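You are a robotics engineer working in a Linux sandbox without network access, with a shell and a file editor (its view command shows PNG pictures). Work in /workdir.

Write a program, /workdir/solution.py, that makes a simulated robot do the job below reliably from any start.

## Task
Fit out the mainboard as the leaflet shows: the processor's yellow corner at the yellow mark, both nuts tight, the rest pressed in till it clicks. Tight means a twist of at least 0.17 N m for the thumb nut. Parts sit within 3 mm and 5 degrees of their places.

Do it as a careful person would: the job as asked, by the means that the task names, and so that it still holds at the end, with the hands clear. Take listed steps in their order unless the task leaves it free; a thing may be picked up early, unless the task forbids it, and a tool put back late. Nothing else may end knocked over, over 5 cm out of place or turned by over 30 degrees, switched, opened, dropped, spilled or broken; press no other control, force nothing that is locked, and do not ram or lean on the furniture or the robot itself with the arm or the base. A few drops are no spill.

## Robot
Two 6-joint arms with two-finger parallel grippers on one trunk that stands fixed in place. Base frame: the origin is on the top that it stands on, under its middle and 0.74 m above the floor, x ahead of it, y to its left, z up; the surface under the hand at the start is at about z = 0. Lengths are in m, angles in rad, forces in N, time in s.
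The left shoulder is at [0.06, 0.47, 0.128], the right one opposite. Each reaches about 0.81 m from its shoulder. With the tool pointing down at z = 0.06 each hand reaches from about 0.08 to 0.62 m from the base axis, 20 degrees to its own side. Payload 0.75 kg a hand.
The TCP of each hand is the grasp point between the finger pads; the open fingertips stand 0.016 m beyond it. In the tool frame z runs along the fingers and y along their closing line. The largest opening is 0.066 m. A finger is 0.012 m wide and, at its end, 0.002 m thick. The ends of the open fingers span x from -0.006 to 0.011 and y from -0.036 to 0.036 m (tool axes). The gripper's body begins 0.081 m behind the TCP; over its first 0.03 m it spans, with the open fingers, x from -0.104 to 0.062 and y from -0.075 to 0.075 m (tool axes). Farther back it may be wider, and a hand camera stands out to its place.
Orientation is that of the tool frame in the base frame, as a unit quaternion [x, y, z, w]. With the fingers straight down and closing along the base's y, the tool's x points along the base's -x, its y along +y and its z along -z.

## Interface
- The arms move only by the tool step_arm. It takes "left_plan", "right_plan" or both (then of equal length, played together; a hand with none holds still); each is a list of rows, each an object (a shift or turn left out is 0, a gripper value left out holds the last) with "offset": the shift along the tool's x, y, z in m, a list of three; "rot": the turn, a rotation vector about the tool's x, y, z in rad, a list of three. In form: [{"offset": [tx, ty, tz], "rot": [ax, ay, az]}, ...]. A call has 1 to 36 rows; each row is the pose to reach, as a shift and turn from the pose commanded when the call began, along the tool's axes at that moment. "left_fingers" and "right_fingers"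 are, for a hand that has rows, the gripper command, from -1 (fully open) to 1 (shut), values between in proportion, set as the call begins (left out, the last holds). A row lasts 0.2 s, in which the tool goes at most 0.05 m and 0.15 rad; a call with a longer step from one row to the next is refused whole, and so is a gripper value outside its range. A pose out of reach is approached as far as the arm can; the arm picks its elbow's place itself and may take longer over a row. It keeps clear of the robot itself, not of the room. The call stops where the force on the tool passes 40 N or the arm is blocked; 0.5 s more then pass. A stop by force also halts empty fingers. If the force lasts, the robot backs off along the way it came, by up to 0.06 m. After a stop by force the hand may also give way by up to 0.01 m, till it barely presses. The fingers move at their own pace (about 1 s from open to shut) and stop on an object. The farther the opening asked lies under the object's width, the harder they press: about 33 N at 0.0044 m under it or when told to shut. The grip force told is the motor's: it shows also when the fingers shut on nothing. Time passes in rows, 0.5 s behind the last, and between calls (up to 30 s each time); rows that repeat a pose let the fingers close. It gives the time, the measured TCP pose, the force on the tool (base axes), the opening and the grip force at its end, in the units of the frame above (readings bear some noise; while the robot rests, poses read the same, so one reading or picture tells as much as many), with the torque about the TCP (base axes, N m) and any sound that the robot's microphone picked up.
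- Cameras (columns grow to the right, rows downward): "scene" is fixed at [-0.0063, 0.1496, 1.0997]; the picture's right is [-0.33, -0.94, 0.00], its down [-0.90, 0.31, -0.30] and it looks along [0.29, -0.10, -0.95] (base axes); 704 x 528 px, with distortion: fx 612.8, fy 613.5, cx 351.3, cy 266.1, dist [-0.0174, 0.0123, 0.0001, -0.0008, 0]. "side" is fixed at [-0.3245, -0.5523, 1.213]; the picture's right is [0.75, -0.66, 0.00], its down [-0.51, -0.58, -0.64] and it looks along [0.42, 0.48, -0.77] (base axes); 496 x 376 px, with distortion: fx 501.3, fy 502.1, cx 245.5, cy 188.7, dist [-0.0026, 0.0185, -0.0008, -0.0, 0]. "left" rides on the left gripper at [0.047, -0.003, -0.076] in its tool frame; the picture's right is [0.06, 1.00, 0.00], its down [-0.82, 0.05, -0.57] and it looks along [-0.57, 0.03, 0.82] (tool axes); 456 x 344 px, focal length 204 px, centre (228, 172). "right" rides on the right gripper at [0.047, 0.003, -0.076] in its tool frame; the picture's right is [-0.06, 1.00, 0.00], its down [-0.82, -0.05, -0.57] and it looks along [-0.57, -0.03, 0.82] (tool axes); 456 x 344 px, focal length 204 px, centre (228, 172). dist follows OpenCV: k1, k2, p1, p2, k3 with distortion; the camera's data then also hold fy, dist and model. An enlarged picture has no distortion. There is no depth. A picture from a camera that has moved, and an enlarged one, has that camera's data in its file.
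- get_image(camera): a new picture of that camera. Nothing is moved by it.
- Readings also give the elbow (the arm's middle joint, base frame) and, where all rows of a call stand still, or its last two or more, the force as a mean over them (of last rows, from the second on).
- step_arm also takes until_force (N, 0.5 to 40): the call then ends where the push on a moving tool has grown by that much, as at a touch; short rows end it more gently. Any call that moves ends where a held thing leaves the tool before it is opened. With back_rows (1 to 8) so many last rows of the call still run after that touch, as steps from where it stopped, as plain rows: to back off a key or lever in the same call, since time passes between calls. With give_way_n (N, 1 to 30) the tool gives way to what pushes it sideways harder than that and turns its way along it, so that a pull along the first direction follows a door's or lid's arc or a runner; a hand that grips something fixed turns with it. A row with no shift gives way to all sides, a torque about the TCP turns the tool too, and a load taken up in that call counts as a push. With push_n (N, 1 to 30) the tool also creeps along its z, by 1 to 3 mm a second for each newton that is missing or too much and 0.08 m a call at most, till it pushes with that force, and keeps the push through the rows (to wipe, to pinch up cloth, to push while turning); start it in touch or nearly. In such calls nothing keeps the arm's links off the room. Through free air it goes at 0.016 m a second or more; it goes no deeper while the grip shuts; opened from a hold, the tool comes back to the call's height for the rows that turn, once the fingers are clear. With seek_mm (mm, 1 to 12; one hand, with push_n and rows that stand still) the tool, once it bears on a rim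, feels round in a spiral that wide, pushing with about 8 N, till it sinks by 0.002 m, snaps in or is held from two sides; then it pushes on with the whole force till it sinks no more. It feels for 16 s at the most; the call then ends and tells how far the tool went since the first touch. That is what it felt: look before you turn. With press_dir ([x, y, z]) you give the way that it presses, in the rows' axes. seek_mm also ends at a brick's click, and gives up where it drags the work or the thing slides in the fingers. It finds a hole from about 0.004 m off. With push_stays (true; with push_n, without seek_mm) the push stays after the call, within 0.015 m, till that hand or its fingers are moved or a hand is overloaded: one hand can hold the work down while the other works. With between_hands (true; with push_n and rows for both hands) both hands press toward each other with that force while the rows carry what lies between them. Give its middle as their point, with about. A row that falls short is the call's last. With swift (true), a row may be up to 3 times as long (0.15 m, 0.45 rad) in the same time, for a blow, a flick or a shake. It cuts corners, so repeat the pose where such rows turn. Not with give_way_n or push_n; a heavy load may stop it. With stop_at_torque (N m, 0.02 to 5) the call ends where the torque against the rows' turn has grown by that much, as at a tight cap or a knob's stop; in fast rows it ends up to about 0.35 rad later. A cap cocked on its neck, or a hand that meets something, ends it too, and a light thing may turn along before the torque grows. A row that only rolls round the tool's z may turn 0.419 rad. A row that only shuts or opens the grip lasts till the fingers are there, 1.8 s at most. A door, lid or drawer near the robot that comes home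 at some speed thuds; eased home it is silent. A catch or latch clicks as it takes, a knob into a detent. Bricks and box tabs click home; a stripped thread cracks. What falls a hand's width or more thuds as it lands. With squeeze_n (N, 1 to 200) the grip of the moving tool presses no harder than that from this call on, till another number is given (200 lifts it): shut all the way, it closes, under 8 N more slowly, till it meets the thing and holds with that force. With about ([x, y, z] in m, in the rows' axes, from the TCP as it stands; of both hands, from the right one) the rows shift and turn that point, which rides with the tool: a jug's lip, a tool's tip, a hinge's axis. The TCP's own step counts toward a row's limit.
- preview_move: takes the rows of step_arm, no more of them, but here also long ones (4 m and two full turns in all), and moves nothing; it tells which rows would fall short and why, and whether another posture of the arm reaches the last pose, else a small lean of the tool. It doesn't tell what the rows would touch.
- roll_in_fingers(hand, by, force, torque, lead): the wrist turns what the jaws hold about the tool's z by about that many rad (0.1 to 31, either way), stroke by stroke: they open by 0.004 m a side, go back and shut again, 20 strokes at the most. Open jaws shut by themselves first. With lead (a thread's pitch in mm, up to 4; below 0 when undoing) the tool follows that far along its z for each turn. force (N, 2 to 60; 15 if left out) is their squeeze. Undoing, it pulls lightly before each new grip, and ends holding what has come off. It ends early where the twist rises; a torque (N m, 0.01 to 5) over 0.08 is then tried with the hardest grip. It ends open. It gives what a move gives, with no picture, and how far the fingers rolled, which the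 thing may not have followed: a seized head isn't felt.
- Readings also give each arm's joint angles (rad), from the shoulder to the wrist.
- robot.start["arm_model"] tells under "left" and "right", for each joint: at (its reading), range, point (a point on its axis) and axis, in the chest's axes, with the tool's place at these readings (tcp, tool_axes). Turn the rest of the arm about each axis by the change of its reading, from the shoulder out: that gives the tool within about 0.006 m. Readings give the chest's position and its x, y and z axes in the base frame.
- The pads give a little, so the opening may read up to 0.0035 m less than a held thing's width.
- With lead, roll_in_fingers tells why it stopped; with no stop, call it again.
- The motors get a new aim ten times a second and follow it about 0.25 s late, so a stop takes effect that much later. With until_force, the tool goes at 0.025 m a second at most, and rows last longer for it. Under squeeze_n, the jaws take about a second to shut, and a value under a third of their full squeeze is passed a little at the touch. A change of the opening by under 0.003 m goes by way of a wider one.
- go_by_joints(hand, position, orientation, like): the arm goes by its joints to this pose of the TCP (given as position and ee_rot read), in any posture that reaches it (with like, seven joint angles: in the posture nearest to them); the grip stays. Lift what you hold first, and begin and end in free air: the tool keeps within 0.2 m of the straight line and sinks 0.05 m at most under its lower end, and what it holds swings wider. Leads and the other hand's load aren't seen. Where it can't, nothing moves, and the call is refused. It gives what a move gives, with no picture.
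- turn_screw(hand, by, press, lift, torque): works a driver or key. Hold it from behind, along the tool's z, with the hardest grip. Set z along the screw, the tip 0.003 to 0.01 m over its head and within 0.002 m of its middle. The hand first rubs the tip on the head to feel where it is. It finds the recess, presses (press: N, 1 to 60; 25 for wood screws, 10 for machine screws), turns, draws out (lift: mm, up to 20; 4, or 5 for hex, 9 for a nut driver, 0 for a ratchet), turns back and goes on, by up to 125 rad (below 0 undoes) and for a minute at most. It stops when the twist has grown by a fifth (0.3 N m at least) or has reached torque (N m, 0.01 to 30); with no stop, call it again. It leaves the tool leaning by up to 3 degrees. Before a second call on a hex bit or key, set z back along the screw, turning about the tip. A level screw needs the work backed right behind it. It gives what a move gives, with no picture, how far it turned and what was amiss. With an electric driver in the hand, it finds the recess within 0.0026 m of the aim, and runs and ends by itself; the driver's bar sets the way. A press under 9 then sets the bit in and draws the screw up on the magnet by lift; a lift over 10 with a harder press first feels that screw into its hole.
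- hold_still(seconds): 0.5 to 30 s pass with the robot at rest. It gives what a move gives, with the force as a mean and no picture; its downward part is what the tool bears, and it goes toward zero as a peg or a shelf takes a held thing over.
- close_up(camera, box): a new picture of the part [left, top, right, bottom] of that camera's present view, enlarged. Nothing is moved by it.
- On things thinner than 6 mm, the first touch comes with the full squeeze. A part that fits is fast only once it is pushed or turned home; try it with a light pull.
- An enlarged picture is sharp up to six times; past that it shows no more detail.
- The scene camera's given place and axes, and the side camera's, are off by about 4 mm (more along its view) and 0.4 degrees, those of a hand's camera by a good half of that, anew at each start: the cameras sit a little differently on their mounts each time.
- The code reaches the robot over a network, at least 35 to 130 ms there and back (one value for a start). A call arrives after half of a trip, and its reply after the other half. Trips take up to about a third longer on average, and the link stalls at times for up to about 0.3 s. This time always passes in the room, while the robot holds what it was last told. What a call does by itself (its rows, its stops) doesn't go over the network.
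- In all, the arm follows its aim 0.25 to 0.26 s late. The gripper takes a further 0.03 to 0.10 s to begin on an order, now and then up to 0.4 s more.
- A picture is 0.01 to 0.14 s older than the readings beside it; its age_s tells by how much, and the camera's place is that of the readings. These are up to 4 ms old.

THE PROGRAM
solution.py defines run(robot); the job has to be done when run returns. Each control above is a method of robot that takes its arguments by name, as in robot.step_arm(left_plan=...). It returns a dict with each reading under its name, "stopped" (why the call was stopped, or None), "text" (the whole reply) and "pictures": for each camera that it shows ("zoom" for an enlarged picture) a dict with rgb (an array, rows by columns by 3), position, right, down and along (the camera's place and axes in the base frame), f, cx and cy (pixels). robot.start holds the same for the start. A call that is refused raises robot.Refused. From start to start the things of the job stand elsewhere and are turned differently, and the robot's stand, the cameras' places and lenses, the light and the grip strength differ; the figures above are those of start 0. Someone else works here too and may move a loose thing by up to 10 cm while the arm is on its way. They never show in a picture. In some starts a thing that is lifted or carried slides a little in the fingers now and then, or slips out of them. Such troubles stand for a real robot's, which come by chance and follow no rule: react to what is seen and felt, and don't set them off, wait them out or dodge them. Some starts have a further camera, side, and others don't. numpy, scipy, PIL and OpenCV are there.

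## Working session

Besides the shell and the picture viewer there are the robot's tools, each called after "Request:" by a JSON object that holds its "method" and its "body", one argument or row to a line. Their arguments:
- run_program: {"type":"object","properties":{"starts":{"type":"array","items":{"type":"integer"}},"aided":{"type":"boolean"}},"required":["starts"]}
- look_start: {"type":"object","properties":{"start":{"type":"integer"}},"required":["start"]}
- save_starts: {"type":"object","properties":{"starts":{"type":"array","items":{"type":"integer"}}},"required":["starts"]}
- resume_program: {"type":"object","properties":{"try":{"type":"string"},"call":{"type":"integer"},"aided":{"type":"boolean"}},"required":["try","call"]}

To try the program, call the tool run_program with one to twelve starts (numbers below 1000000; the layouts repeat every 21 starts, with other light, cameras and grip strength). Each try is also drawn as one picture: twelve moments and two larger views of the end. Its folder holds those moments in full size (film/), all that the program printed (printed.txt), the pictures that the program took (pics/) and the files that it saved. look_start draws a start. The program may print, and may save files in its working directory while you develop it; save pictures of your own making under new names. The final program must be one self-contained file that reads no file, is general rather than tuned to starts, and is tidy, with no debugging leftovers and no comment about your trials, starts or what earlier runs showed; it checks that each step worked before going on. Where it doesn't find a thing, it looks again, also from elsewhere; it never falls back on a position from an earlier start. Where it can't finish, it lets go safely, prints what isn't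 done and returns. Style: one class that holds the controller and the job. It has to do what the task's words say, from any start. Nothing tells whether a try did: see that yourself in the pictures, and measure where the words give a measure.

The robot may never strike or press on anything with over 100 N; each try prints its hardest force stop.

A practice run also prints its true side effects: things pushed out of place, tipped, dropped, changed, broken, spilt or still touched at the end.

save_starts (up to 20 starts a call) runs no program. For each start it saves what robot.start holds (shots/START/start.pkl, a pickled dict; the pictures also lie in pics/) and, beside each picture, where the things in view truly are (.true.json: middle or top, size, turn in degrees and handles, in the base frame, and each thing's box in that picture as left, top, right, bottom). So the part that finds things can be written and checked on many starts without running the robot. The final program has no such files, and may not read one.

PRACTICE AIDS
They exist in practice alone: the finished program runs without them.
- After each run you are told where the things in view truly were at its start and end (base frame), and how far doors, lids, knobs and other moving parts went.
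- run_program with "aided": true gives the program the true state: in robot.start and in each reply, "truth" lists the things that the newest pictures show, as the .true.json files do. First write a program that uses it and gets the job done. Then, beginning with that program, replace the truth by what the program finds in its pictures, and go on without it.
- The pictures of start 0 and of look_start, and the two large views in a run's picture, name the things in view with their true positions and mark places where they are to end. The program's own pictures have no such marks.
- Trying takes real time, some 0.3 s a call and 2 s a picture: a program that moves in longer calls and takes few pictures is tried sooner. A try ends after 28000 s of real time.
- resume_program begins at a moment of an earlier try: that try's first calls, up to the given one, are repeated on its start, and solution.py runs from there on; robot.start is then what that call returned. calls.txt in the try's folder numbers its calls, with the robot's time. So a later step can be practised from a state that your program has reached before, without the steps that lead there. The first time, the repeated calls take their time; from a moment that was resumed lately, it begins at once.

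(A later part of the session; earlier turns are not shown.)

```bash
cd /workdir; cat src/a_geometry.py src/b_models.py
```

```text
import collections
import functools
import itertools

import cv2
import numpy as np
from scipy.spatial.transform import Rotation

MM = 1e-3
DEG = np.pi / 180
UP = np.array([0.0, 0.0, 1.0])


# ---------------------------------------------------------------- rigid poses

def turn(vector):
    return Rotation.from_rotvec(vector).as_matrix()


def pose(position=(0, 0, 0), rotation=np.eye(3)):
    T = np.zeros(np.broadcast_shapes(np.shape(position)[:-1], np.shape(rotation)[:-2]) + (4, 4))
    T[..., :3, 3], T[..., :3, :3], T[..., 3, 3] = position, rotation, 1
    return T


def flat_pose(x, y, z=0.0, yaw=0.0):
    return pose((x, y, z), turn(UP * yaw))


def inv(T):
    back = np.swapaxes(T[..., :3, :3], -1, -2)
    return pose(-(back @ T[..., :3, 3:])[..., 0], back)


def apply(T, points):
    return np.asarray(points) @ T[:3, :3].T + T[:3, 3]


def shifted(T, vector):
    return pose(T[..., :3, 3] + vector, T[..., :3, :3])


def nudged(T, step):
    """The pose shifted by step[:3] and turned about its own origin by step[3:], in the outer axes."""
    return pose(T[..., :3, 3] + step[..., :3], turn(step[..., 3:]) @ T[..., :3, :3])


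def gap(A, B):
    """The step for which nudged(B, step) is A."""
    angle = Rotation.from_matrix(A[..., :3, :3] @ np.swapaxes(B[..., :3, :3], -1, -2)).as_rotvec()
    return np.concatenate([A[..., :3, 3] - B[..., :3, 3], angle], -1)


def lever(arm):
    """The matrix that turns a step at one point of a rigid body into the step at a point `arm` farther on."""
    return np.block([[np.eye(3), np.cross(np.eye(3), arm).T], [np.zeros((3, 3)), np.eye(3)]])


def yaw_of(T):
    return np.arctan2(T[1, 0], T[0, 0])


def norm(v):
    return np.linalg.norm(v, axis=-1)


# ---------------------------------------------------------------- shapes

# Colour as seen beside a table of brightness 200, and how far the log of the brightness may stray.
COLOURS = {
    "table": ((200, 200, 200), 0.3), "white": ((190, 190, 190), 0.5), "metal": ((125, 125, 125), 0.65),
    "black": ((44, 44, 45), 0.5), "foam": ((62, 62, 68), 0.45), "blue": ((44, 70, 111), 0.35),
    "gold": ((135, 107, 39), 0.55), "yellow": ((205, 168, 38), 0.55), "orange": ((190, 96, 36), 0.6),
    "red": ((85, 15, 12), 0.65), "green": ((28, 110, 46), 0.55), "moss": ((42, 88, 56), 0.5),
    "purple": ((85, 44, 128), 0.55), "copper": ((125, 84, 52), 0.5), "pins": ((96, 80, 44), 0.5),
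    "bore": ((48, 30, 8), 0.7), "navy": ((14, 17, 25), 0.55), "mirror": ((27, 46, 76), 0.5),
    "hidden": ((0, 0, 0), 9.0),
}
COLOUR_ID = {name: i for i, name in enumerate(COLOURS)}
TABLE, HIDDEN = COLOUR_ID["table"], COLOUR_ID["hidden"]


def prism(outline, z0, z1, colour, smooth=False):
    outline = np.asarray(outline, float)
    return np.c_[outline, np.full(len(outline), z0)], np.c_[outline, np.full(len(outline), z1)], colour, smooth


def slab(x0, x1, y0, y1, z0, z1, colour):
    return prism([(x0, y0), (x1, y0), (x1, y1), (x0, y1)], z0, z1, colour)


def block(x, y, width, depth, z0, z1, colour):
    return slab(x - width / 2, x + width / 2, y - depth / 2, y + depth / 2, z0, z1, colour)


def disc(x, y, radius, z0, z1, colour, sides=16):
    a = np.arange(sides) * 2 * np.pi / sides
    r = radius * (1 + 3.3 / sides ** 2)
    return prism(np.c_[x + r * np.cos(a), y + r * np.sin(a)], z0, z1, colour, True)


def taper(lower, upper):
    """A solid that runs from the bottom outline of one prism to the top outline of another."""
    return lower[0], upper[1], lower[2], lower[3]


class Shape:
    """A rigid thing made of convex solids, given in mm. A colour "a/b" is a on top and b on the sides."""

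    def __init__(self, solids):
        corners, planes, self.first, edges, colours = [], [], [], [], []
        for low, high, colour, smooth in solids:
            n, v, p = len(low), len(corners), len(planes)
            low, high = low * MM, high * MM
            corners += [*low, *high]
            sides = np.cross(np.roll(low, -1, 0) - low, high - low)
            normals = np.vstack([sides / norm(sides)[:, None], -UP, UP])
            planes += list(np.c_[normals, np.sum(normals * np.vstack([low, low[0], high[0]]), 1)])
            self.first.append(p)
            top, _, side = colour.partition("/")
            colours += [COLOUR_ID[side or top]] * (n + 1) + [COLOUR_ID[top]]
            for i in range(n):
                j = (i + 1) % n
                edges += [(v + i, v + j, p + i, p + n, 0), (v + n + i, v + n + j, p + i, p + n + 1, 0),
                          (v + j, v + n + j, p + i, p + j, smooth)]
        self.solids = solids
        self.corners, self.planes = np.array(corners), np.array(planes)
        self.edges, self.colours = np.array(edges, int), np.array(colours)
        self.last = self.first[1:] + [len(planes)]
        self.bounds = np.array([(np.vstack(s[:2]).min(0), np.vstack(s[:2]).max(0)) for s in solids]) * MM
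        self.low, self.high = self.corners.min(0), self.corners.max(0)
        self.middle = (self.low + self.high) / 2

    def cast(self, origin, rays):
        """How far along each ray the shape is first met, and on which of its planes."""
        far, which = np.full(len(rays), np.inf), np.zeros(len(rays), int)
        towards = self.bounds.mean(1) - origin
        reach = norm(self.bounds[:, 1] - self.bounds[:, 0]) / 2
        near = (towards @ (rays / norm(rays)[:, None]).T) ** 2 > (norm(towards) ** 2 - reach ** 2)[:, None]
        room = self.planes[:, 3] - self.planes[:, :3] @ origin
        for mask, a, b in zip(near, self.first, self.last):
            i = np.flatnonzero(mask)
            if not len(i):
                continue
            slope = rays[i] @ self.planes[a:b, :3].T + 1e-12
            t = room[a:b] / slope
            enter = np.where(slope < 0, t, -np.inf)
            start = enter.max(1)
            hit = (start < np.where(slope > 0, t, np.inf).min(1)) & (start > 0) & (start < far[i])
            far[i[hit]], which[i[hit]] = start[hit], a + enter[hit].argmax(1)
        return far, which

    def distance(self, points, limit):
        """The least distance from the points to the shape (a lower bound), or the limit if that is less."""
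        points = points[np.all((points > self.low - limit) & (points < self.high + limit), 1)]
        if len(points):
            boxed = norm(np.maximum(np.maximum(self.bounds[:, 0] - points[:, None],
                                               points[:, None] - self.bounds[:, 1]), 0))
            for k in np.flatnonzero(boxed.min(0) < limit):
                near = boxed[:, k] < limit
                planes = self.planes[self.first[k]:self.last[k]]
                beyond = (points[near] @ planes[:, :3].T - planes[:, 3]).max(1)
                limit = np.where(beyond > 0, np.maximum(beyond, boxed[near, k]), beyond).min(initial=limit)
        return limit

    def skin(self, spacing):
        """Points on the sides of the solids, at most `spacing` mm apart."""
        points = []
        for low, high, _, _ in self.solids:
            for share in np.linspace(0, 1, 2 + int(norm(high - low).max() / spacing)):
                ring = low + (high - low) * share
                for a, b in zip(ring, np.roll(ring, -1, 0)):
                    points += list(np.linspace(a, b, 1 + int(norm(b - a) / spacing), endpoint=False))
        return np.array(points) * MM


def cast(things, origin, rays):
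    """Distance, colour, normal and number of what each ray meets first among (shape, pose) pairs."""
    far, colour = np.full(len(rays), np.inf), np.full(len(rays), TABLE)
    normal, number = np.zeros((len(rays), 3)), np.full(len(rays), -1)
    for k, (shape, T) in enumerate(things):
        t, which = shape.cast(apply(inv(T), origin), rays @ T[:3, :3])
        hit = t < far
        far[hit], colour[hit], number[hit] = t[hit], shape.colours[which[hit]], k
        normal[hit] = shape.planes[which[hit], :3] @ T[:3, :3].T
    return far, colour, normal, number


# ---------------------------------------------------------------- the kit (mm)

SIDES = (-1, 1)


def board_solids():
    """The board on its rig; x and y run as on the leaflet's view from above."""
    solids = [block(0, 0, 200, 200, 0, 7.6, "white/metal"), block(0, 0, 180, 180, 18.4, 20, "blue"),
              block(-22, 22, 44.1, 44.1, 20, 22.8, "black/navy"), block(-22, 22, 34.9, 34.9, 22.8, 22.9, "pins"),
              prism([(-54, -10), (-44.9, -10), (-54, -0.9)], 20, 20.1, "yellow"),
              block(37, -69, 19.8, 19.8, 20, 21.8, "black/navy"),
              block(73, -68, 16.7, 9.3, 20, 33, "metal/mirror"), block(73, -68, 14.4, 7, 33, 33.05, "navy"),
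              block(21, -30, 4.8, 4.8, 20, 22.3, "white/metal"), disc(21, -30, 1, 22.3, 27.2, "gold", 6)]
    solids += [block(-80, y, 19.8, 20.8, 20, 35.6, "metal/mirror") for y in (5, 32, 59)]
    solids += [block(x, 18, 8.7, 135.7, 20, 26.9, "black/navy") for x in (45, 75)]
    solids += [block(-36, y, 87.7, 8.7, 20, 26.9, "black/navy") for y in (-48, -76)]
    for a in SIDES:
        solids += [disc(84 * a, 84 * b, 3.1, 20, 21.1, "metal", 12) for b in SIDES]
        solids += [disc(-22 + a * (11.5 + 7.5 * k), 81.1, 2.85, 20, 25.6, "metal/mirror", 8) for k in range(4)]
        solids += [block(-22 + 21.05 * a, 22, 2, 44.1, 22.8, 25.7, "black/navy")]
        solids += [block(-22 + 15.5 * b, 22 + 21.05 * a, 13.1, 2, 22.8, 25.7, "black/navy") for b in SIDES]
        solids += [disc(-22, 22 + 43 * a, 5.4, 20, 30.6, "metal/mirror"),
                   disc(-22, 22 + 43 * a, 2.4, 30.6, 51.5, "metal", 12)]
    return solids


BOARD = Shape(board_solids())
HOLDER = Shape([block(0, 0, 119.8, 223.8, 0.6, 16, "foam"), block(46, 30, 13, 5.5, 16, 16.05, "navy")]
               + [block(0, y, 84, 3.25, 16, 16.05, "navy") for y in (-60, -100)]
               + [block(x, 30, 3.25, 132, 16, 16.05, "navy") for x in (-30, 10)])
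REST = Shape([block(0, 0, 32, 24, -14, 0, "copper")])
PROCESSOR = Shape([block(0, 0, 37.6, 37.6, 0, 1.3, "moss"), block(0, 0, 29.9, 29.9, 1.3, 6, "metal"),
                   prism([(-14.9, -14.9), (-5.3, -14.9), (-14.9, -5.3)], 6, 6.05, "yellow")])
COOLER = Shape([block(0, 0, 52, 51.7, 4.5, 9.5, "copper"), block(0, 0, 52, 51.7, 9.5, 36.5, "metal"),
                block(0, 0, 21.6, 104, 2.8, 5, "metal")]
               + [disc(0, 43 * a, 3.3, 5, 5.05, "metal", 12) for a in SIDES]
               + [disc(20 * a, 20 * b, 1.4, 36.5, 42.7, "metal", 6) for a in SIDES for b in SIDES])
NUT = Shape([disc(0, 0, 12.05, 5.4, 15.8, "gold", 24), disc(0, 0, 9, 0, 5.4, "gold"),
             disc(0, 0, 2.82, 15.8, 15.85, "bore", 12)])
FAN = Shape([block(0, 0, 49.8, 49.8, 0.1, 14.9, "black"), disc(0, 0, 9.75, 14.9, 15, "orange")]
            + [disc(20 * a, 20 * b, 2.3, 14.9, 14.95, "navy", 10) for a in SIDES for b in SIDES])
BEEPER = Shape([disc(0, 0, 6.92, 0, 12.5, "black", 20), disc(0, 0, 4.5, 12.5, 13.05, "white/black"),
                disc(0, 0, 1.08, 13.05, 13.1, "black", 8)])
SINK = Shape([block(0, 0, 27.9, 27.9, 0.2, 2.2, "black"), block(0, 0, 27.9, 27.9, 2.2, 4.7, "gold")]
             + [block((k - 3.5) * 3.79, 0, 1.47, 27.9, 4.7, 16.9, "gold") for k in range(8)])
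MEMORY = Shape([block(0, 0, 6.8, 132.8, 6.3, 36, "red"), slab(-3.5, 3.5, -61.2, -47.2, 10, 36.1, "white"),
                block(0, 0, 1.3, 128, 0, 6.3, "gold")]
               + [block(0, 20.25 + 7.03 * k, 7.2, 2.1, 27.7, 36.2, "black") for k in range(6)])
STICK = Shape([block(0, 0, 17.8, 7.8, 12, 47, "yellow"), block(0, 0, 12, 4.5, 0, 12, "metal")])


def card_shape(board, shroud, port):
    return Shape([slab(-46, 46, -0.6, 0.6, 6, 50, board), slab(-27.9, 43.9, -4, 4, 6.3, 47.9, shroud),
                  slab(-47.2, -46, -8, 8, 8, 56, "metal"), slab(-46, -30, -5.9, 5.9, 20.1, 36, port),
                  slab(-40, -8.4, -0.6, 0.6, 0, 6, "gold"), slab(-5.4, 40, -0.6, 0.6, 0, 6, "gold")])


NETWORK_CARD, SOUND_CARD = card_shape("moss", "green", "metal"), card_shape("purple", "purple", "black")

ARM_BASE = Shape([disc(0, 0, 108, 0, 22, "hidden"), disc(0, 0, 85, 22, 175, "hidden")])

# Cross-sections of a finger in tool axes: z, the span in x, and the span in y beyond half the opening.
FINGER = [(-72, -20, 20, 7, 27), (-50, -28, 28, 6.7, 26), (-23, -18, 16.5, 4, 15), (16, -3, 6.5, 0, 1.5)]
HAND_BODY = Shape([slab(-18, 21, -75, 75, -98, -72, "hidden"), slab(40, 62, -12, 12, -96, -70, "hidden"),
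                   slab(-112, 30, -26, 26, -138, -93, "hidden"), slab(-27, 27, -35, 35, -225, -138, "hidden")])


def fingers(opening, grow=0.0):
    solids, half = [], opening / MM / 2
    for side in SIDES:
        cuts = [slab(x0 - grow, x1 + grow, *sorted((side * (half + y0 - grow), side * (half + y1 + grow))),
                     z + grow * (z > 0), z + grow * (z > 0), "hidden") for z, x0, x1, y0, y1 in FINGER]
        solids += [taper(a, b) for a, b in zip(cuts, cuts[1:])]
    return Shape(solids)


@functools.lru_cache(maxsize=None)
def cached_skin(opening, spacing):
    return np.vstack([fingers(opening * MM).skin(spacing), HAND_BODY.skin(3 * spacing)])


def hand_skin(opening, spacing):
    return cached_skin(round(opening / MM), spacing)
```

```bash
cd /workdir; cat src/c_vision.py src/d_arm.py
```

```text
# ---------------------------------------------------------------- pictures

def tone(rgb):
    """Chroma and log brightness of white-balanced colours."""
    lifted = rgb + 7.0
    total = lifted.sum(-1)
    return lifted / total[..., None] - 1 / 3, np.log(total / 3)


CHROMA, BRIGHTNESS = tone(np.array([c for c, _ in COLOURS.values()], float))
STRAY = np.array([s for _, s in COLOURS.values()])


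def chroma_misfit(chroma, colour):
    """Squared, scaled distance of a chroma from that of a colour, which may be paler or deeper."""
    wanted = CHROMA[colour]
    size = np.sum(wanted * wanted, -1)
    depth = np.clip(np.sum(chroma * wanted, -1) / (size + 1e-9), 0.55, 1.5)
    return np.sum((chroma - depth[..., None] * wanted) ** 2, -1) / (0.035 ** 2 + 0.03 * size)


def tint_of(rgb):
    """The colour cast of a picture, from its bright, nearly grey pixels."""
    pixels = rgb.reshape(-1, 3)[::7] + 1.0
    total = pixels.sum(1)
    grey = (total > np.percentile(total, 60)) & (pixels.max(1) < 250)
    grey &= abs(pixels / total[:, None] - 1 / 3).max(1) < 0.07
    tint = np.median(pixels[grey], 0) if grey.any() else np.ones(3)
    return tint / tint.mean()


class View:
    """A picture with its camera. The camera's z looks ahead, its x to the right and its y down."""

    def __init__(self, picture, tint=(1, 1, 1)):
        self.rgb = picture["rgb"].astype(np.float32) / np.float32(tint)
        self.size = np.array(self.rgb.shape[1::-1])
        self.f, self.centre = picture["f"], np.array([picture["cx"], picture["cy"]])
        axes = np.array([picture["right"], picture["down"], picture["along"]]).T
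        self.pose = pose(picture["position"], Rotation.from_matrix(axes).as_matrix())

    def project(self, points):
        local = apply(inv(self.pose), points)
        return self.centre + self.f * local[..., :2] / np.maximum(local[..., 2:], 1e-4)

    def rays(self, pixels):
        flat = (np.asarray(pixels) - self.centre) / self.f
        return np.concatenate([flat, np.ones_like(flat[..., :1])], -1) @ self.pose[:3, :3].T

    def on_level(self, pixels, z):
        rays = self.rays(pixels)
        return self.pose[:3, 3] + rays * (z - self.pose[2, 3]) / np.minimum(rays[..., 2:], -1e-6)

    def holds(self, pixels, margin=0):
        return np.all((pixels >= margin) & (pixels <= self.size - margin), -1)

    def sample(self, pixels):
        at = (pixels - 0.5).astype(np.float32)
        return cv2.remap(self.rgb, at[..., 0], at[..., 1], cv2.INTER_LINEAR, borderMode=cv2.BORDER_REPLICATE)


class Outline:
    """Points on the edges of a thing that a view should show, with the colours on both sides."""

    def __init__(self, view, shape, T, others=(), spacing=5.0):
        eye = view.pose[:3, 3]
        facing = shape.planes[:, :3] @ apply(inv(T), eye) > shape.planes[:, 3]
        front = facing[shape.edges[:, 2]].astype(int) + facing[shape.edges[:, 3]]
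        edges = shape.edges[(front == 1) | ((front == 2) & (shape.edges[:, 4] == 0))]
        ends = apply(T, shape.corners)[edges[:, :2]]
        depth = np.maximum(apply(inv(view.pose), ends)[..., 2].min(1), 0.03)
        length = np.minimum(norm(np.diff(view.project(ends), axis=1)[:, 0]),
                            view.f * norm(ends[:, 1] - ends[:, 0]) / depth)
        count = np.floor(length / spacing + np.arange(len(edges)) * 0.618 % 1).astype(int)
        edge = np.repeat(np.arange(len(edges)), count)
        share = (np.arange(len(edge)) - np.repeat(np.cumsum(count) - count, count) + 0.5) / count[edge]
        along = (ends[:, 1] - ends[:, 0])[edge]
        points = ends[edge, 0] + along * share[:, None]
        pixels = view.project(points)
        keep = view.holds(pixels, 4)
        edge, share, along, points, pixels = (a[keep] for a in (edge, share, along, points, pixels))
        tangent = view.project(points + along * 1e-3) - pixels
        across = tangent[:, ::-1] * (1, -1) / (norm(tangent)[:, None] + 1e-12)
        rays = np.vstack([points - eye, view.rays(pixels - 1.3 * across), view.rays(pixels + 1.3 * across)])
        far, colour, normal, _ = (a.reshape(3, len(points), *a.shape[1:])
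                                  for a in cast([(shape, T), *others], eye, rays))
        crease = colour[1] == colour[2]
        keep = ((far[0] > 1 - 0.3 * MM / norm(points - eye)) & (colour[1:] != HIDDEN).all(0)
                & ~(crease & (np.sum(normal[1] * normal[2], 1) > 0.7)))
        a, b = (shape.planes[edges[edge[keep], k], :3] @ T[:3, :3].T for k in (2, 3))
        self.view, self.outward = view, (a + b) / (1 + np.sum(a * b, 1, keepdims=True))
        self.ends, self.share = edges[edge[keep], :2], share[keep]
        self.points, self.pixels, self.across = points[keep], pixels[keep], across[keep]
        self.sides = colour[1:, keep]
        contrast = (norm(CHROMA[self.sides[0]] - CHROMA[self.sides[1]]) / 0.1
                    + abs(BRIGHTNESS[self.sides[0]] - BRIGHTNESS[self.sides[1]]))
        self.weight = np.clip(contrast, 0.25, 1)

    def search(self, reach, most=4):
        """The best colour steps across each point: their offsets in pixels and how well they suit."""
        steps = np.arange(-reach - 3, reach + 4)
        line = self.pixels[:, None] + steps[:, None] * self.across[:, None]
        tangent = self.across[:, None, ::-1] * (1, -1)
        rgb = sum(self.view.sample(line + k * tangent) for k in (-2, -1, 0, 1, 2)) / 5
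        slope = norm(rgb[:, 2:] - rgb[:, :-2])
        before, here, after = slope[:, 1:-3], slope[:, 2:-2], slope[:, 3:-1]
        chroma, bright = tone(rgb)
        a, b = self.sides[:, :, None]
        hue = (np.exp(-0.5 * chroma_misfit(chroma[:, 1:-5], a)) + 0.1) * \
              (np.exp(-0.5 * chroma_misfit(chroma[:, 5:-1], b)) + 0.1) / 1.21
        step = bright[:, 5:-1] - bright[:, 1:-5] - BRIGHTNESS[b] + BRIGHTNESS[a]
        shade = np.exp(-0.5 * step ** 2 / (STRAY[a] ** 2 + STRAY[b] ** 2))
        faint = 8 + 0.12 * rgb[:, 3:-3].mean(2)
        merit = hue * shade * here ** 2 / (here ** 2 + faint ** 2) * ((here > before) & (here >= after))
        offset = steps[3:-3] + 0.5 * (before - after) / np.minimum(before - 2 * here + after, -1e-6)
        best = np.argsort(-merit, 1)[:, :most]
        merit = np.take_along_axis(merit, best, 1)
        return np.where(merit > 0, np.take_along_axis(offset, best, 1), 0), merit

    def slopes(self):
        """Pixels across the edge for each metre that a point moves."""
        local = apply(inv(self.view.pose), self.points)
        inner = np.c_[self.across, -np.sum(self.across * local[:, :2], 1) / local[:, 2]]
        return (self.view.f / local[:, 2:] * inner) @ self.view.pose[:3, :3].T


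class Fit:
    """The pose of a thing that best explains its edges in some views, near a guess.

    spread holds, as columns, the steps of one standard deviation that the guess may be off by.
    Two more unknowns let all solids be a little larger or smaller, and bright areas bleed into dark ones.
    score is the share of the expected edges that were found; covariance tells what is left unsure.
    """

    SWELL, BLEED = 0.2 * MM, 0.3

    def __init__(self, views, shape, guess, spread, others=(), tries=400):
        self.pose, self.score, self.count, self.covariance = guess, 0.0, 0, spread @ spread.T
        random = np.random.RandomState(0)
        spread = np.c_[spread, np.zeros((6, 2))]
        self.state = state = np.zeros(spread.shape[1])
        for stage in range(4):
            wide = stage < 2 and tries > 0
            slopes, offsets, merits, weights = [], [], [], []
            for view in views:
                outline = Outline(view, shape, self.pose, others, 8.0 if wide else 4.0)
                if not len(outline.points):
                    continue
                across = outline.slopes()
                slope = np.c_[across, np.cross(outline.points - self.pose[:3, 3], across)] @ spread
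                slope[:, -2] = self.SWELL * np.sum(across * outline.outward, 1)
                slope[:, -1] = self.BLEED * np.clip(np.subtract(*BRIGHTNESS[outline.sides]), -1, 1)
                reach = int(np.clip(2.5 * np.percentile(norm(slope), 80) / (1 + 2 * stage), 5, 45)) if wide else 4
                offset, merit = outline.search(reach, 6 if wide else 2)
                slopes.append(slope), offsets.append(offset), merits.append(merit), weights.append(outline.weight)
            if sum(map(len, slopes)) < 8:
                self.score = 0.0
                return
            self.slope, self.offset, self.merit, self.weight = map(np.concatenate, (slopes, offsets, merits, weights))
            self.offset += (self.slope[:, :-2] @ state[:-2])[:, None]
            self.trust = min(0.35, 60 / self.weight.sum())
            starts, blurs = state[None], (1.2, 0.8, 0.6, 0.6)
            if wide:
                blur = float(np.clip(np.percentile(norm(self.slope), 80) / (3 + 6 * stage), 1.5, 6))
                starts = state + np.vstack([0 * state, random.randn(tries, len(state)) / (1 + 2 * stage)])
                starts = starts[np.r_[0, np.argsort(-self.likelihood(starts, blur))[:14]]]
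                blurs = np.geomspace(blur, 1.0, 8)
            for blur in blurs:
                starts, firmness = self.improve(starts, blur)
            best = np.argmax(self.likelihood(starts, blur))
            state = starts[best]
            self.pose = nudged(guess, spread @ state)
        self.covariance = spread @ np.linalg.inv(firmness[best]) @ spread.T
        self.count = self.weight.sum()
        self.score = np.minimum(2 * self.pulls(state[None], 0.9)[1].max(2)[0], 1) @ self.weight / self.count
        self.state = state

    def pulls(self, states, blur):
        miss = self.offset - (states @ self.slope.T)[:, :, None]
        return miss, self.merit * np.exp(-0.5 * (miss / blur) ** 2)

    def likelihood(self, states, blur):
        found = np.log(0.08 + self.pulls(states, blur)[1].sum(2)) @ self.weight
        return self.trust * found - 0.5 * np.sum(states ** 2, 1)

    def improve(self, states, blur):
        miss, pull = self.pulls(states, blur)
        pull = pull / (0.08 + pull.sum(2, keepdims=True)) * (self.weight * self.trust / blur ** 2)[:, None]
        firmness = np.eye(states.shape[1]) + (self.slope.T * pull.sum(2)[:, None]) @ self.slope
        force = np.sum(pull * miss, 2) @ self.slope - states
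        return states + np.linalg.solve(firmness, force[..., None])[..., 0], firmness


def spread(shift, angle, rise=None, lean=None):
    """Standard deviations (mm, degrees) of a pose: sideways, in yaw, in height and in tilt."""
    rise, lean = shift if rise is None else rise, angle if lean is None else lean
    return np.diag([shift * MM, shift * MM, rise * MM, lean * DEG, lean * DEG, angle * DEG])


def locate(view, shape, guess, doubt, others, tries):
    """A fit in one view that puts little trust in how large the thing looks."""
    slack = np.r_[0.5 * MM / (shape.high - shape.low).max() * (apply(guess, shape.middle) - view.pose[:3, 3]), 0, 0, 0]
    fit = Fit([view], shape, guess, np.c_[doubt, slack], others, tries)
    fit.pose = nudged(fit.pose, -slack * fit.state[doubt.shape[1]])
    return fit


# ---------------------------------------------------------------- arms

class Arm:
    """The kinematics of one arm, and what has been learnt of the errors in its readings.

    Angles are those that the readings imply. The errors are a shift of the base (3), offsets of the
    joints (6) and a step of the camera on its mount (6); they are fitted to sightings of the board.
    """

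    DOUBT = np.r_[12 * MM, 12 * MM, 7 * MM, 0.035, 0.012, 0.012, 0.08, 0.04, 0.04, [2.7 * MM] * 3, [0.3 * DEG] * 3]
    NOISE = np.diag([0.6 * MM] * 3 + [0.15 * DEG] * 3) ** 2
    PLAY = np.array([0.005, 0.0095, 0.0055, 0.001, 0.001, 0.004])
    STIFFNESS = np.array([60, 250, 240, 42, 60, 20])

    def __init__(self, hand, start):
        self.hand, model = hand, start["arm_model"][hand]
        T, points, limits = pose(start["chest position"]), [], []
        for at, span, point, axis in zip(*(np.array(model[key]) for key in ("at", "range", "point", "axis"))):
            if span[1] > span[0]:
                points.append(apply(T, point))
                limits.append(np.sort(span * np.sign(np.sum(T[:3, :3] @ axis))))
                T = T @ pose(point, turn(-at * axis / norm(axis))) @ pose(-point)
        self.shoulder, self.upper = points[1], (points[2] - points[1]) * (1, 0, 1)
        self.forearm, self.palm = norm(points[4] - points[2]), norm(apply(T, model["tcp"]) - points[4])
        self.low, self.high = np.array(limits).T
        self.errors, self.covariance, self.sightings = np.zeros(15), np.diag(self.DOUBT ** 2), []
        self.read(start)
        self.lens = View(start["pictures"][hand])
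        self.mount = inv(self.forward(self.angles)) @ self.lens.pose
        self.sag = np.array([0, 0.014, 0.010, 0, 0, 0])
        self.aim = self.angles - self.sag
        self.load, self.grasp, self.jolted, self.calibrated = None, None, False, False

    def read(self, reply):
        rotation = Rotation.from_quat(reply[self.hand + "_ee_rot"]).as_matrix()
        self.angles = self.inverse(pose(reply[self.hand + "_position"], rotation))
        self.opening, self.squeeze = reply[self.hand + "_opening"], reply[self.hand + "_grip_force"]
        self.force = np.array(reply.get(self.hand + "_mean force", reply[self.hand + "_force"]))
        self.twist = reply[self.hand + "_torque"] @ -rotation[:, 2]

    def elbow(self, angles):
        return self.shoulder + Rotation.from_euler("ZY", angles[..., :2]).as_matrix() @ self.upper

    def forward(self, angles):
        forearm = Rotation.from_euler("ZY", np.stack([angles[..., 0], angles[..., 1] + angles[..., 2]], -1))
        rotation = (forearm * Rotation.from_euler("ZYZ", angles[..., 3:])).as_matrix()
        return pose(self.elbow(angles) + self.forearm * forearm.apply(UP) + self.palm * rotation[..., 2], rotation)

    def inverse(self, T):
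        """The angles with the elbow up and the wrist bent forward; out of reach, the elbow passes its limit."""
        wrist = T[..., :3, 3] - self.palm * T[..., :3, 2] - self.shoulder
        upper, lean, length = norm(self.upper), np.arctan2(self.upper[0], self.upper[2]), norm(wrist)
        bend = np.arccos(np.clip((length ** 2 - upper ** 2 - self.forearm ** 2) / (2 * upper * self.forearm), -1, 1))
        waist = np.arctan2(wrist[..., 1], wrist[..., 0])
        pitch = (np.arctan2(norm(wrist[..., :2]), wrist[..., 2])
                 - np.arctan2(self.forearm * np.sin(bend), upper + self.forearm * np.cos(bend)))
        forearm = Rotation.from_euler("ZY", np.stack([waist, pitch + bend], -1)).as_matrix()
        R = np.swapaxes(forearm, -1, -2) @ T[..., :3, :3]
        return np.stack([waist, pitch - lean, bend + lean, np.arctan2(R[..., 1, 2], R[..., 0, 2]),
                         np.arccos(np.clip(R[..., 2, 2], -1, 1)), np.arctan2(R[..., 2, 1], -R[..., 2, 0])], -1)

    def tool(self, angles=None, errors=None):
        """Where the tool truly is."""
        angles, errors = self.angles if angles is None else angles, self.errors if errors is None else errors
        return shifted(self.forward(angles + errors[3:9]), errors[:3])

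    def camera(self, angles=None, errors=None):
        errors = self.errors if errors is None else errors
        return self.tool(angles, errors) @ nudged(self.mount, errors[9:])

    def view(self):
        self.lens.pose = self.camera()
        return self.lens

    def solve(self, T):
        """The angles that bring the tool truly to T."""
        return self.inverse(shifted(T, -self.errors[:3])) - self.errors[3:9]

    def straight(self, start, goal):
        """The angles along a straight way of the tool."""
        step = gap(goal, start)
        return self.solve(nudged(start, np.linspace(0, step, 2 + int(norm(step[:3]) / 0.01 + norm(step[3:]) / 0.05))[1:]))

    def rising(self, T, height):
        """The angles on the way straight up from T to this height, as far as the arm goes."""
        path = self.solve(shifted(T, UP * np.arange(0, max(height - T[2, 3], 1e-6), 0.01)[:, None]))
        return path[:1 + np.cumprod(self.room(path[1:]) > 0.03).sum()] if len(path) > 1 else path

    def aims(self, path, wrench):
        """The commands for a list of angles: each joint is led by its play and by what it yields to the wrench."""
        recent = path[1:] - path[np.maximum(np.arange(1, len(path)) - 3, 0)]
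        return path[1:] - self.sag + self.PLAY * np.clip(recent / 0.002, -1, 1) + self.give(wrench)

    def give(self, wrench):
        """How far the commands must lead the joints for the tool to push with this wrench."""
        return wrench @ gap(self.forward(self.angles + 1e-6 * np.eye(6)), self.forward(self.angles)).T / 1e-6 / self.STIFFNESS

    def room(self, angles):
        """How far (rad) the angles stay inside the range in which the arm moves well."""
        low = np.maximum(self.low, [-2.0, -1.5, 0.5, -2.2, 0.3, -3.0])
        both = np.stack([angles, angles + self.errors[3:9]])
        return np.minimum(both - low, np.minimum(self.high, [2.0, 1.2, 2.9, 2.2, 2.2, 3.0]) - both).min((0, -1))

    def slopes(self, angles):
        here = self.camera(angles)
        return np.stack([gap(self.camera(angles, self.errors + 1e-6 * e), here) for e in np.eye(15)], -1) / 1e-6

    def camera_doubt(self, angles):
        slopes = self.slopes(angles)
        return slopes @ self.covariance @ slopes.T + self.NOISE

    def learn(self, angles, camera, covariance):
        """Takes in that the camera was found at this pose, and fits the errors anew."""
        self.sightings.append((angles, camera, np.linalg.inv(covariance + self.NOISE)))
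        angles, cameras, firmness = map(np.array, zip(*self.sightings))
        for step in range(4):
            miss, slopes = gap(cameras, self.camera(angles)), self.slopes(angles)
            weight = 1 / (1 + (step > 1) * np.einsum("ni,nij,nj->n", miss, firmness, miss) / 20)
            pull = np.einsum("n,nik,nij->nkj", weight, slopes, firmness)
            self.covariance = np.linalg.inv(np.diag(self.DOUBT ** -2.0) + (pull @ slopes).sum(0))
            self.errors = self.errors + self.covariance @ (np.einsum("nkj,nj->k", pull, miss)
                                                           - self.errors / self.DOUBT ** 2)
```

```bash
cd /workdir; cat src/e_parts.py src/f_motion.py src/g_seeing.py
```

```text
# ---------------------------------------------------------------- things and the ways to hold them

TIP = np.array([1.75, 0, 16]) * MM
WIDEST = 66 * MM


class Thing:
    def __init__(self, name, shape, T=None):
        self.name, self.shape, self.pose = name, shape, T


class Part(Thing):
    """A part of the kit. Its seat is given on the board; it fits there in `turns` equal turns about its z.

    `rim` is the height over the seat at which a part rests that has missed it, and `force` is what makes it click.
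    `grasps` serve to put it in, `thumbs` to press on its top, and `flats` to take it when it lies on its side.
    """

    def __init__(self, name, shape, seat, turns, grasps, rim, force=0, thumbs=(), flats=()):
        super().__init__(name, shape)
        self.seats = [flat_pose(*np.array(seat) * MM, 2 * np.pi * k / turns) for k in range(turns)]
        self.grasps, self.thumbs, self.flats = grasps, thumbs, flats
        self.rim, self.force = rim * MM, force
        self.seat, self.stand = None, None
        self.skin = shape.skin(8)
        self.surroundings = np.array(list(itertools.product(*zip(shape.low - 12 * MM, shape.high + 12 * MM))))


Grasp = collections.namedtuple("Grasp", "tool width out cost")
X, Y = np.eye(3)[:2]


def pinch(place, axis, width, leans=(0, 0), out=UP):
    """The ways to put the fingertips at this place (mm) of a part, coming from `out` and leaning about the axis."""
    grasps = []
    for angle in np.arange(leans[0], leans[1] + 1, 6) * DEG:
        along = turn(axis * angle) @ -out
        for closing in (axis, -axis):
            R = np.array([np.cross(closing, along), closing, along]).T
            cost = abs(angle) / 0.3 + norm(np.array(place[:2])) / 20
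            grasps.append(Grasp(pose(np.array(place) * MM - R @ TIP, R), width * MM, out, cost))
    return grasps


def all_round(height, width, ways, lean=0):
    axes = [turn(UP * np.pi * k / ways) @ X for k in range(ways)]
    return [grasp for axis in axes for grasp in pinch((0, 0, height), axis, width, (-lean, lean))]


def kit():
    """The parts in the order of the leaflet."""
    nut = 12, all_round(10.5, 24, 6), 17.5
    memory = (1, [grasp for y in (0, -15, 15) for grasp in pinch((0, y, 20), X, 6.7, (-42, 42))], 6.2, 32,
              pinch((0, 0, 36), Y, 66, (-6, 6)))
    card = (1, [grasp for x in (0, 12, -12) for grasp in pinch((x, 0, 27), Y, 8, (-42, 42))], 6.2, 34,
            pinch((0, 0, 50), X, 66, (-6, 6)),
            [grasp for x in (-32, -16, 0, 16, 32) for side in SIDES
             for grasp in pinch((x, -5 * side, 25), UP, 50, (-30, 30), side * Y)])
    stick = pinch((0, 0, 30), Y, 7.2, (-42, 42)) + pinch((0, 0, 30), X, 17, (-54, 54))
    return [
        Part("processor", PROCESSOR, (-22, 22, 23), 1, pinch((0, 0, 2.8), Y, 30, (-6, 6)), 2.7),
        Part("cooler", COOLER, (-22, 22, 29), 2, all_round(22, 52, 2, 30), 19.5),
        Part("first nut", NUT, (-22, 65, 34), *nut),
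        Part("second nut", NUT, (-22, -21, 34), *nut),
        Part("beeper", BEEPER, (21, -30, 22.5), 12, all_round(4, 13.6, 6, 18), 4.7, 18, all_round(13, 4, 6)),
        Part("fan", FAN, (-22, 22, 65.5), 4, all_round(4, 49.8, 2, 18), 6, 26, all_round(15, 46, 2)),
        Part("first memory module", MEMORY, (45, 18, 20.7), *memory),
        Part("second memory module", MEMORY, (75, 18, 20.7), *memory),
        Part("network card", NETWORK_CARD, (-36, -48, 20.7), *card),
        Part("sound card", SOUND_CARD, (-36, -76, 20.7), *card),
        Part("heat sink", SINK, (37, -69, 20.2), 2, all_round(8, 27.9, 2, 24), 1.6, 22, pinch((0, 0, 17), Y, 16)),
        Part("boot stick", STICK, (73, -68, 22.5), 2, stick, 10.5, 30, pinch((0, 0, 47), X, 9, (-6, 6))),
    ]


# ---------------------------------------------------------------- the job

class Trouble(Exception):
    """A step did not work out."""


class Job:
    """Controls the robot and fits out the mainboard."""

    def __init__(self, robot):
        self.robot = robot
        self.left, self.right = Arm("left", robot.start), Arm("right", robot.start)
        self.tints = {name: tint_of(picture["rgb"]) for name, picture in robot.start["pictures"].items()}
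        self.board, self.parts = Thing("board", BOARD), kit()
        self.fixtures = [Thing("base", ARM_BASE, flat_pose(*arm.shoulder[:2])) for arm in (self.left, self.right)]
        self.clicks, self.random = 0, np.random.RandomState(0)

    # ------------------------------------------------------------ moving

    def call(self, control, **arguments):
        reply = getattr(self.robot, control)(**arguments)
        self.left.read(reply), self.right.read(reply)
        self.clicks += "snap" in reply["text"] or "click" in reply["text"]
        return reply

    def send(self, arm, aims, opening=None, **options):
        """One call that commands these angles, row by row."""
        steps = gap(inv(arm.forward(arm.aim)) @ arm.forward(np.array(aims)), np.eye(4))
        options[arm.hand + "_plan"] = [{"offset": list(step[:3]), "rot": list(step[3:])} for step in steps]
        if opening is not None:
            options[arm.hand + "_fingers"] = float(np.clip(1 - 2 * opening / WIDEST, -1, 1))
        arm.aim = aims[-1]
        return self.call("step_arm", **options)

    def play(self, arm, aims, **options):
        """Commands any number of rows. Returns why the arm stopped short, if it did."""
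        aims = list(np.linspace(arm.aim, aims[0], 2 + int(abs(aims[0] - arm.aim).max() / 0.025))[1:-1]) + list(aims)
        for first in range(0, len(aims), 36):
            reply = self.send(arm, aims[first:first + 36], **options)
            stopped = reply["stopped"] or ("out of reach" in reply["text"] and "out of reach")
            if stopped:
                arm.aim = arm.angles
                return stopped
        return None

    def follow(self, arm, path, pace=1.0, rest=1, wrench=None, **options):
        """Runs through a list of angles, in free air or pushing with a wrench. Returns why it stopped short, if so."""
        path = np.vstack([arm.angles, path])
        steps = gap(arm.forward(path[1:]), arm.forward(path[:-1]))
        length = np.r_[0, np.cumsum(np.maximum(norm(steps[:, :3]) / 0.034, norm(steps[:, 3:]) / 0.11) + 1e-6)]
        marks = np.linspace(0, length[-1], 2 + int(length[-1] / pace))
        path = np.stack([np.interp(marks, length, joint) for joint in path.T], 1)
        aims = list(arm.aims(path, np.zeros(6) if wrench is None else wrench))
        stopped = self.play(arm, aims + aims[-1:] * (rest + (length[-1] > 1)), **options)
        if wrench is None and not stopped:
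            arm.sag = arm.sag + (arm.angles - path[-1]) * np.clip(length[-1] / 3, 0.4, 0.9)
        return stopped

    def line(self, arm, goal, pace=1.0, **options):
        return self.follow(arm, arm.straight(arm.tool(), goal), pace, **options)

    def push(self, arm, goal, force, sway):
        """Leans on the goal with a downward force (N), which sways once round an ellipse to overcome friction."""
        aim = arm.aims(np.array([arm.angles, arm.solve(goal)]), np.zeros(6))[0]
        angles = np.arange(6) * np.pi / 3
        forces = np.vstack([np.c_[np.sin(angles), np.cos(angles)] @ sway, np.zeros((2, 3))]) - force * UP
        return self.play(arm, aim + arm.give(np.c_[forces, np.cross(goal[:3, :3] @ TIP, forces)]))

    def ease(self, arm):
        """Stops pushing."""
        self.follow(arm, [arm.angles], wrench=np.zeros(6))

    def settle(self, arm, goal, within=0.7 * MM, tries=3):
        """Corrects in free air till the fingertips are at their goal."""
        for _ in range(tries):
            miss = gap(goal @ pose(TIP), arm.tool() @ pose(TIP))
            if norm(miss[:3]) < within and norm(miss[3:]) < within / (60 * MM):
                break
            self.line(arm, goal)

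    def grip(self, arm, opening, **options):
        rows = 2 + int(abs(opening - arm.opening) / (12 * MM))
        return self.send(arm, [arm.aim] * rows, opening, **options)

    def route(self, arm, goal, opening=None):
        """A clear way to the goal: straight up, over in an arch and straight down."""
        share = np.linspace(0, 1, 32)[1:-1, None]
        for lean, bend in ((0, 0), (0.12, 0), (0.25, 0.15), (0.4, 0.35), (0.45, 0.15), (0.7, 0.6), (0.8, 0.3)):
            for height in (0, 0.11, 0.15, 0.2):
                up, down = (arm.rising(T, height) for T in (arm.tool(), goal))
                over = up[-1] + (down[-1] - up[-1]) * share
                over += np.sin(np.pi * share) ** 0.7 * (0, -lean, bend, 0, lean - bend, 0)
                over[:, 4] = np.minimum(over[:, 4], 2.1 + abs(np.cos(np.pi * share[:, 0])))
                path = np.vstack([up, over, down[::-1]])
                if self.is_clear(arm, path, opening):
                    return path
        raise Trouble("no clear way for the arm")

    def travel(self, arm, goal, opening=None):
        if self.follow(arm, self.route(arm, goal, opening), opening=opening):
            raise Trouble("the arm was stopped on its way")

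    def park(self, arm):
        """Takes the hand out of the way of the work and of the scene camera."""
        side = np.sign(arm.shoulder[1])
        self.travel(arm, pose((0.2, 0.6 * side, 0.3), turn(UP * 0.75 * side) @ turn((0, np.pi, 0))))

    # ------------------------------------------------------------ keeping clear

    def things(self, *without):
        held = (self.left.load, self.right.load)
        return [thing for thing in [self.board] + self.fixtures + self.parts
                if thing.pose is not None and thing not in without + held]

    def clearance(self, points, limit, *without):
        """How far the points keep from the table and the things on it, up to a limit."""
        limit = min(limit, points[:, 2].min())
        low, high = points.min(0), points.max(0)
        for thing in self.things(*without):
            middle = apply(thing.pose, thing.shape.middle)
            if norm(np.clip(middle, low, high) - middle) < norm(thing.shape.high - thing.shape.middle) + limit:
                limit = thing.shape.distance(apply(inv(thing.pose), points), limit)
        return limit

    def is_clear(self, arm, path, opening=None):
        """Whether the hand and its load keep well away from everything, and no closer than at the ends."""
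        if arm.room(path).min() < min(0, arm.room(path[0])):
            return False
        points = hand_skin(max(arm.opening, opening or 0), 15)
        if arm.load:
            points = np.vstack([points, apply(arm.grasp, arm.load.skin)])
        tools = arm.tool(path)
        ends = [self.clearance(apply(tools[k], points), 0.03) - 2 * MM for k in (0, -1)]
        for T in tools[1:-1]:
            wanted = min(0.03, *(end + 0.4 * norm(T[:2, 3] - tools[k][:2, 3]) for end, k in zip(ends, (0, -1))))
            if self.clearance(apply(T, points), wanted) < wanted:
                return False
        return True

    # ------------------------------------------------------------ seeing with a hand's camera

    def look(self, arm, points=None):
        """A picture from the hand, enlarged around the points if there are any."""
        view = View(self.robot.get_image(camera=arm.hand)["pictures"][arm.hand], self.tints[arm.hand]) \
            if points is None else self.enlarge(arm.hand, arm.view(), points)
        view.pose = arm.camera()
        return view

    def enlarge(self, camera, whole, points):
        pixels = np.clip(whole.project(points), 0, whole.size)
        half = whole.size / 2 * np.clip(np.max(np.ptp(pixels, axis=0) / whole.size), 0.2, 1)
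        middle = np.clip((pixels.min(0) + pixels.max(0)) / 2, half, whole.size - half)
        box = [int(v) for v in (*(middle - half), *(middle + half))]
        return View(self.robot.close_up(camera=camera, box=box)["pictures"]["zoom"], self.tints[camera])

    def scenery(self, arm, *without):
        """All that may hide or lie behind a thing in the hand's pictures, as (shape, pose) pairs."""
        tool = arm.tool()
        pairs = [(thing.shape, thing.pose) for thing in self.things(*without)]
        if arm.load and arm.load not in without:
            pairs.append((arm.load.shape, tool @ arm.grasp))
        return pairs + [(fingers(arm.opening, 1.5), tool)]

    def sight_board(self, arm, views):
        """Learns the arm's errors from the board. Returns the board's pose as the arm sees it from here."""
        camera, board = arm.camera(), self.board.pose
        there = lever(board[:3, 3] - camera[:3, 3])
        doubt = np.linalg.cholesky(there @ arm.camera_doubt(arm.angles) @ there.T) * 1.5
        others = self.scenery(arm, self.board)
        fit = Fit(views[:1], BOARD, board, doubt, others, 2000)
        fit = Fit(views, BOARD, fit.pose, spread(3, 1.5), others, 0)
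        self.note("board", arm, views, fit, others)
        if fit.score < 0.33:
            return None
        if arm.calibrated and norm(gap(fit.pose, board)[[0, 1, 5]] / (1, 1, 10)) > 2 * MM:
            self.log('BOARD MOVED', mmdeg(gap(fit.pose, board)))
            self.place_board(flat_pose(*fit.pose[:2, 3], 0, yaw_of(fit.pose)))
        back = np.linalg.inv(there)
        seen = self.board.pose @ inv(fit.pose) @ camera
        arm.learn(arm.angles, seen, back @ fit.covariance @ back.T)
        for view in views:
            view.pose = arm.camera()
        return arm.camera() @ inv(seen) @ self.board.pose

    def place_board(self, T):
        self.board.pose = T
        for part in self.parts:
            if part.seat is not None:
                part.pose = T @ part.seat

    def calibrate(self, arm, count):
        """Looks at the board from postures that tell most about the arm's errors."""
        random = np.random.RandomState(0)
        centre, postures = self.board.pose[:3, 3], []
        far = np.clip(norm(centre - arm.shoulder) / 0.25 - 2, 0, 1)
        while len(postures) < 150:
            back = turn(UP * random.uniform(0, 2 * np.pi)) @ turn((random.uniform(0, 0.7 + 0.3 * far), 0, 0))
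            R = back @ turn(UP * random.uniform(0, 2 * np.pi)) @ turn((np.pi + 0.15, 0, 0))
            T = pose(centre + back[:, 2] * random.uniform(0.22, 0.3 + 0.1 * far), R) @ inv(arm.mount)
            angles = arm.solve(T)
            if (arm.room(angles) > 0.15 and abs(angles[3]) < 1.3
                    and self.clearance(apply(T, hand_skin(WIDEST, 15)), 0.06) >= 0.06):
                postures.append(angles)
        postures = np.array(postures)
        for _ in range(count):
            gain = np.linalg.slogdet(arm.slopes(postures) @ arm.covariance @ np.swapaxes(arm.slopes(postures), 1, 2)
                                     + arm.NOISE)[1]
            best = np.argmax(gain - 1.2 * abs(postures - arm.angles).max(1))
            self.travel(arm, arm.tool(postures[best]), WIDEST)
            self.sight_board(arm, [self.look(arm), self.look(arm, apply(self.board.pose, BOARD.corners * 0.6))])
            postures = np.delete(postures, best, 0)
        arm.calibrated = True

    def sight_part(self, arm, part, doubt):
        """Finds a lying part anew from close by. Returns whether it is there."""
        views = [self.look(arm, apply(part.pose, part.surroundings))]
        others = self.scenery(arm, part)
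        fit = locate(views[0], part.shape, part.pose, doubt, others, 1500)
        self.note(part.name, arm, views, fit, others)
        if fit.score > 0.25:
            part.pose = fit.pose
        return fit.score > 0.25

    def sight_load(self, arm, view):
        """Finds how the part sits between the fingers; it is taken to have slid only where that shows clearly."""
        tool, others = arm.tool(), self.scenery(arm, arm.load)
        axes = lever(tool[:3, :3] @ (arm.grasp[:3, 3] - TIP)) @ np.kron(np.eye(2), tool[:3, :3])
        firm, loose = (locate(view, arm.load.shape, tool @ arm.grasp, axes * doubt * np.repeat((MM, DEG), 3), others, 800)
                       for doubt in ((0.5, 1.2, 1.2, 0.5, 0.15, 0.6), (3, 1.2, 4, 1, 4, 1)))
        fit = loose if loose.score > firm.score + 0.05 or arm.jolted else firm
        self.note("held " + arm.load.name, arm, [view], fit, others)
        self.log('  firm %.2f loose %.2f' % (firm.score, loose.score), mmdeg(gap(inv(tool) @ loose.pose, inv(tool) @ firm.pose)))
        if fit.score > 0.25:
            arm.grasp, arm.jolted = inv(tool) @ fit.pose, False
        return fit.score > 0.25

    def sight_seated(self, arm, part):
        """How far a part on the board is from its seat, in the seat's axes; None if it does not show there."""
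        views = [self.look(arm), self.look(arm, apply(part.pose, part.surroundings))]
        board = self.need_board(arm, views)
        others = self.scenery(arm, part)
        others[:-1] = [(shape, board @ inv(self.board.pose) @ T) for shape, T in others[:-1]]
        fit = Fit(views[1:], part.shape, board @ part.seat, spread(1.5, 1.5, 3, 2), others, 1500)
        self.note('seated ' + part.name, arm, views, fit, others)
        miss = gap(inv(board @ part.seat) @ fit.pose, np.eye(4))
        self.log('SEATED', part.name, '%.2f' % fit.score, mmdeg(miss), tz(self, part, part.pose[:3, 3]))
        return miss if fit.score > 0.25 else None

    def need_board(self, arm, views):
        board = self.sight_board(arm, views)
        if board is None:
            raise Trouble("the board is not where it was seen")
        return board
```

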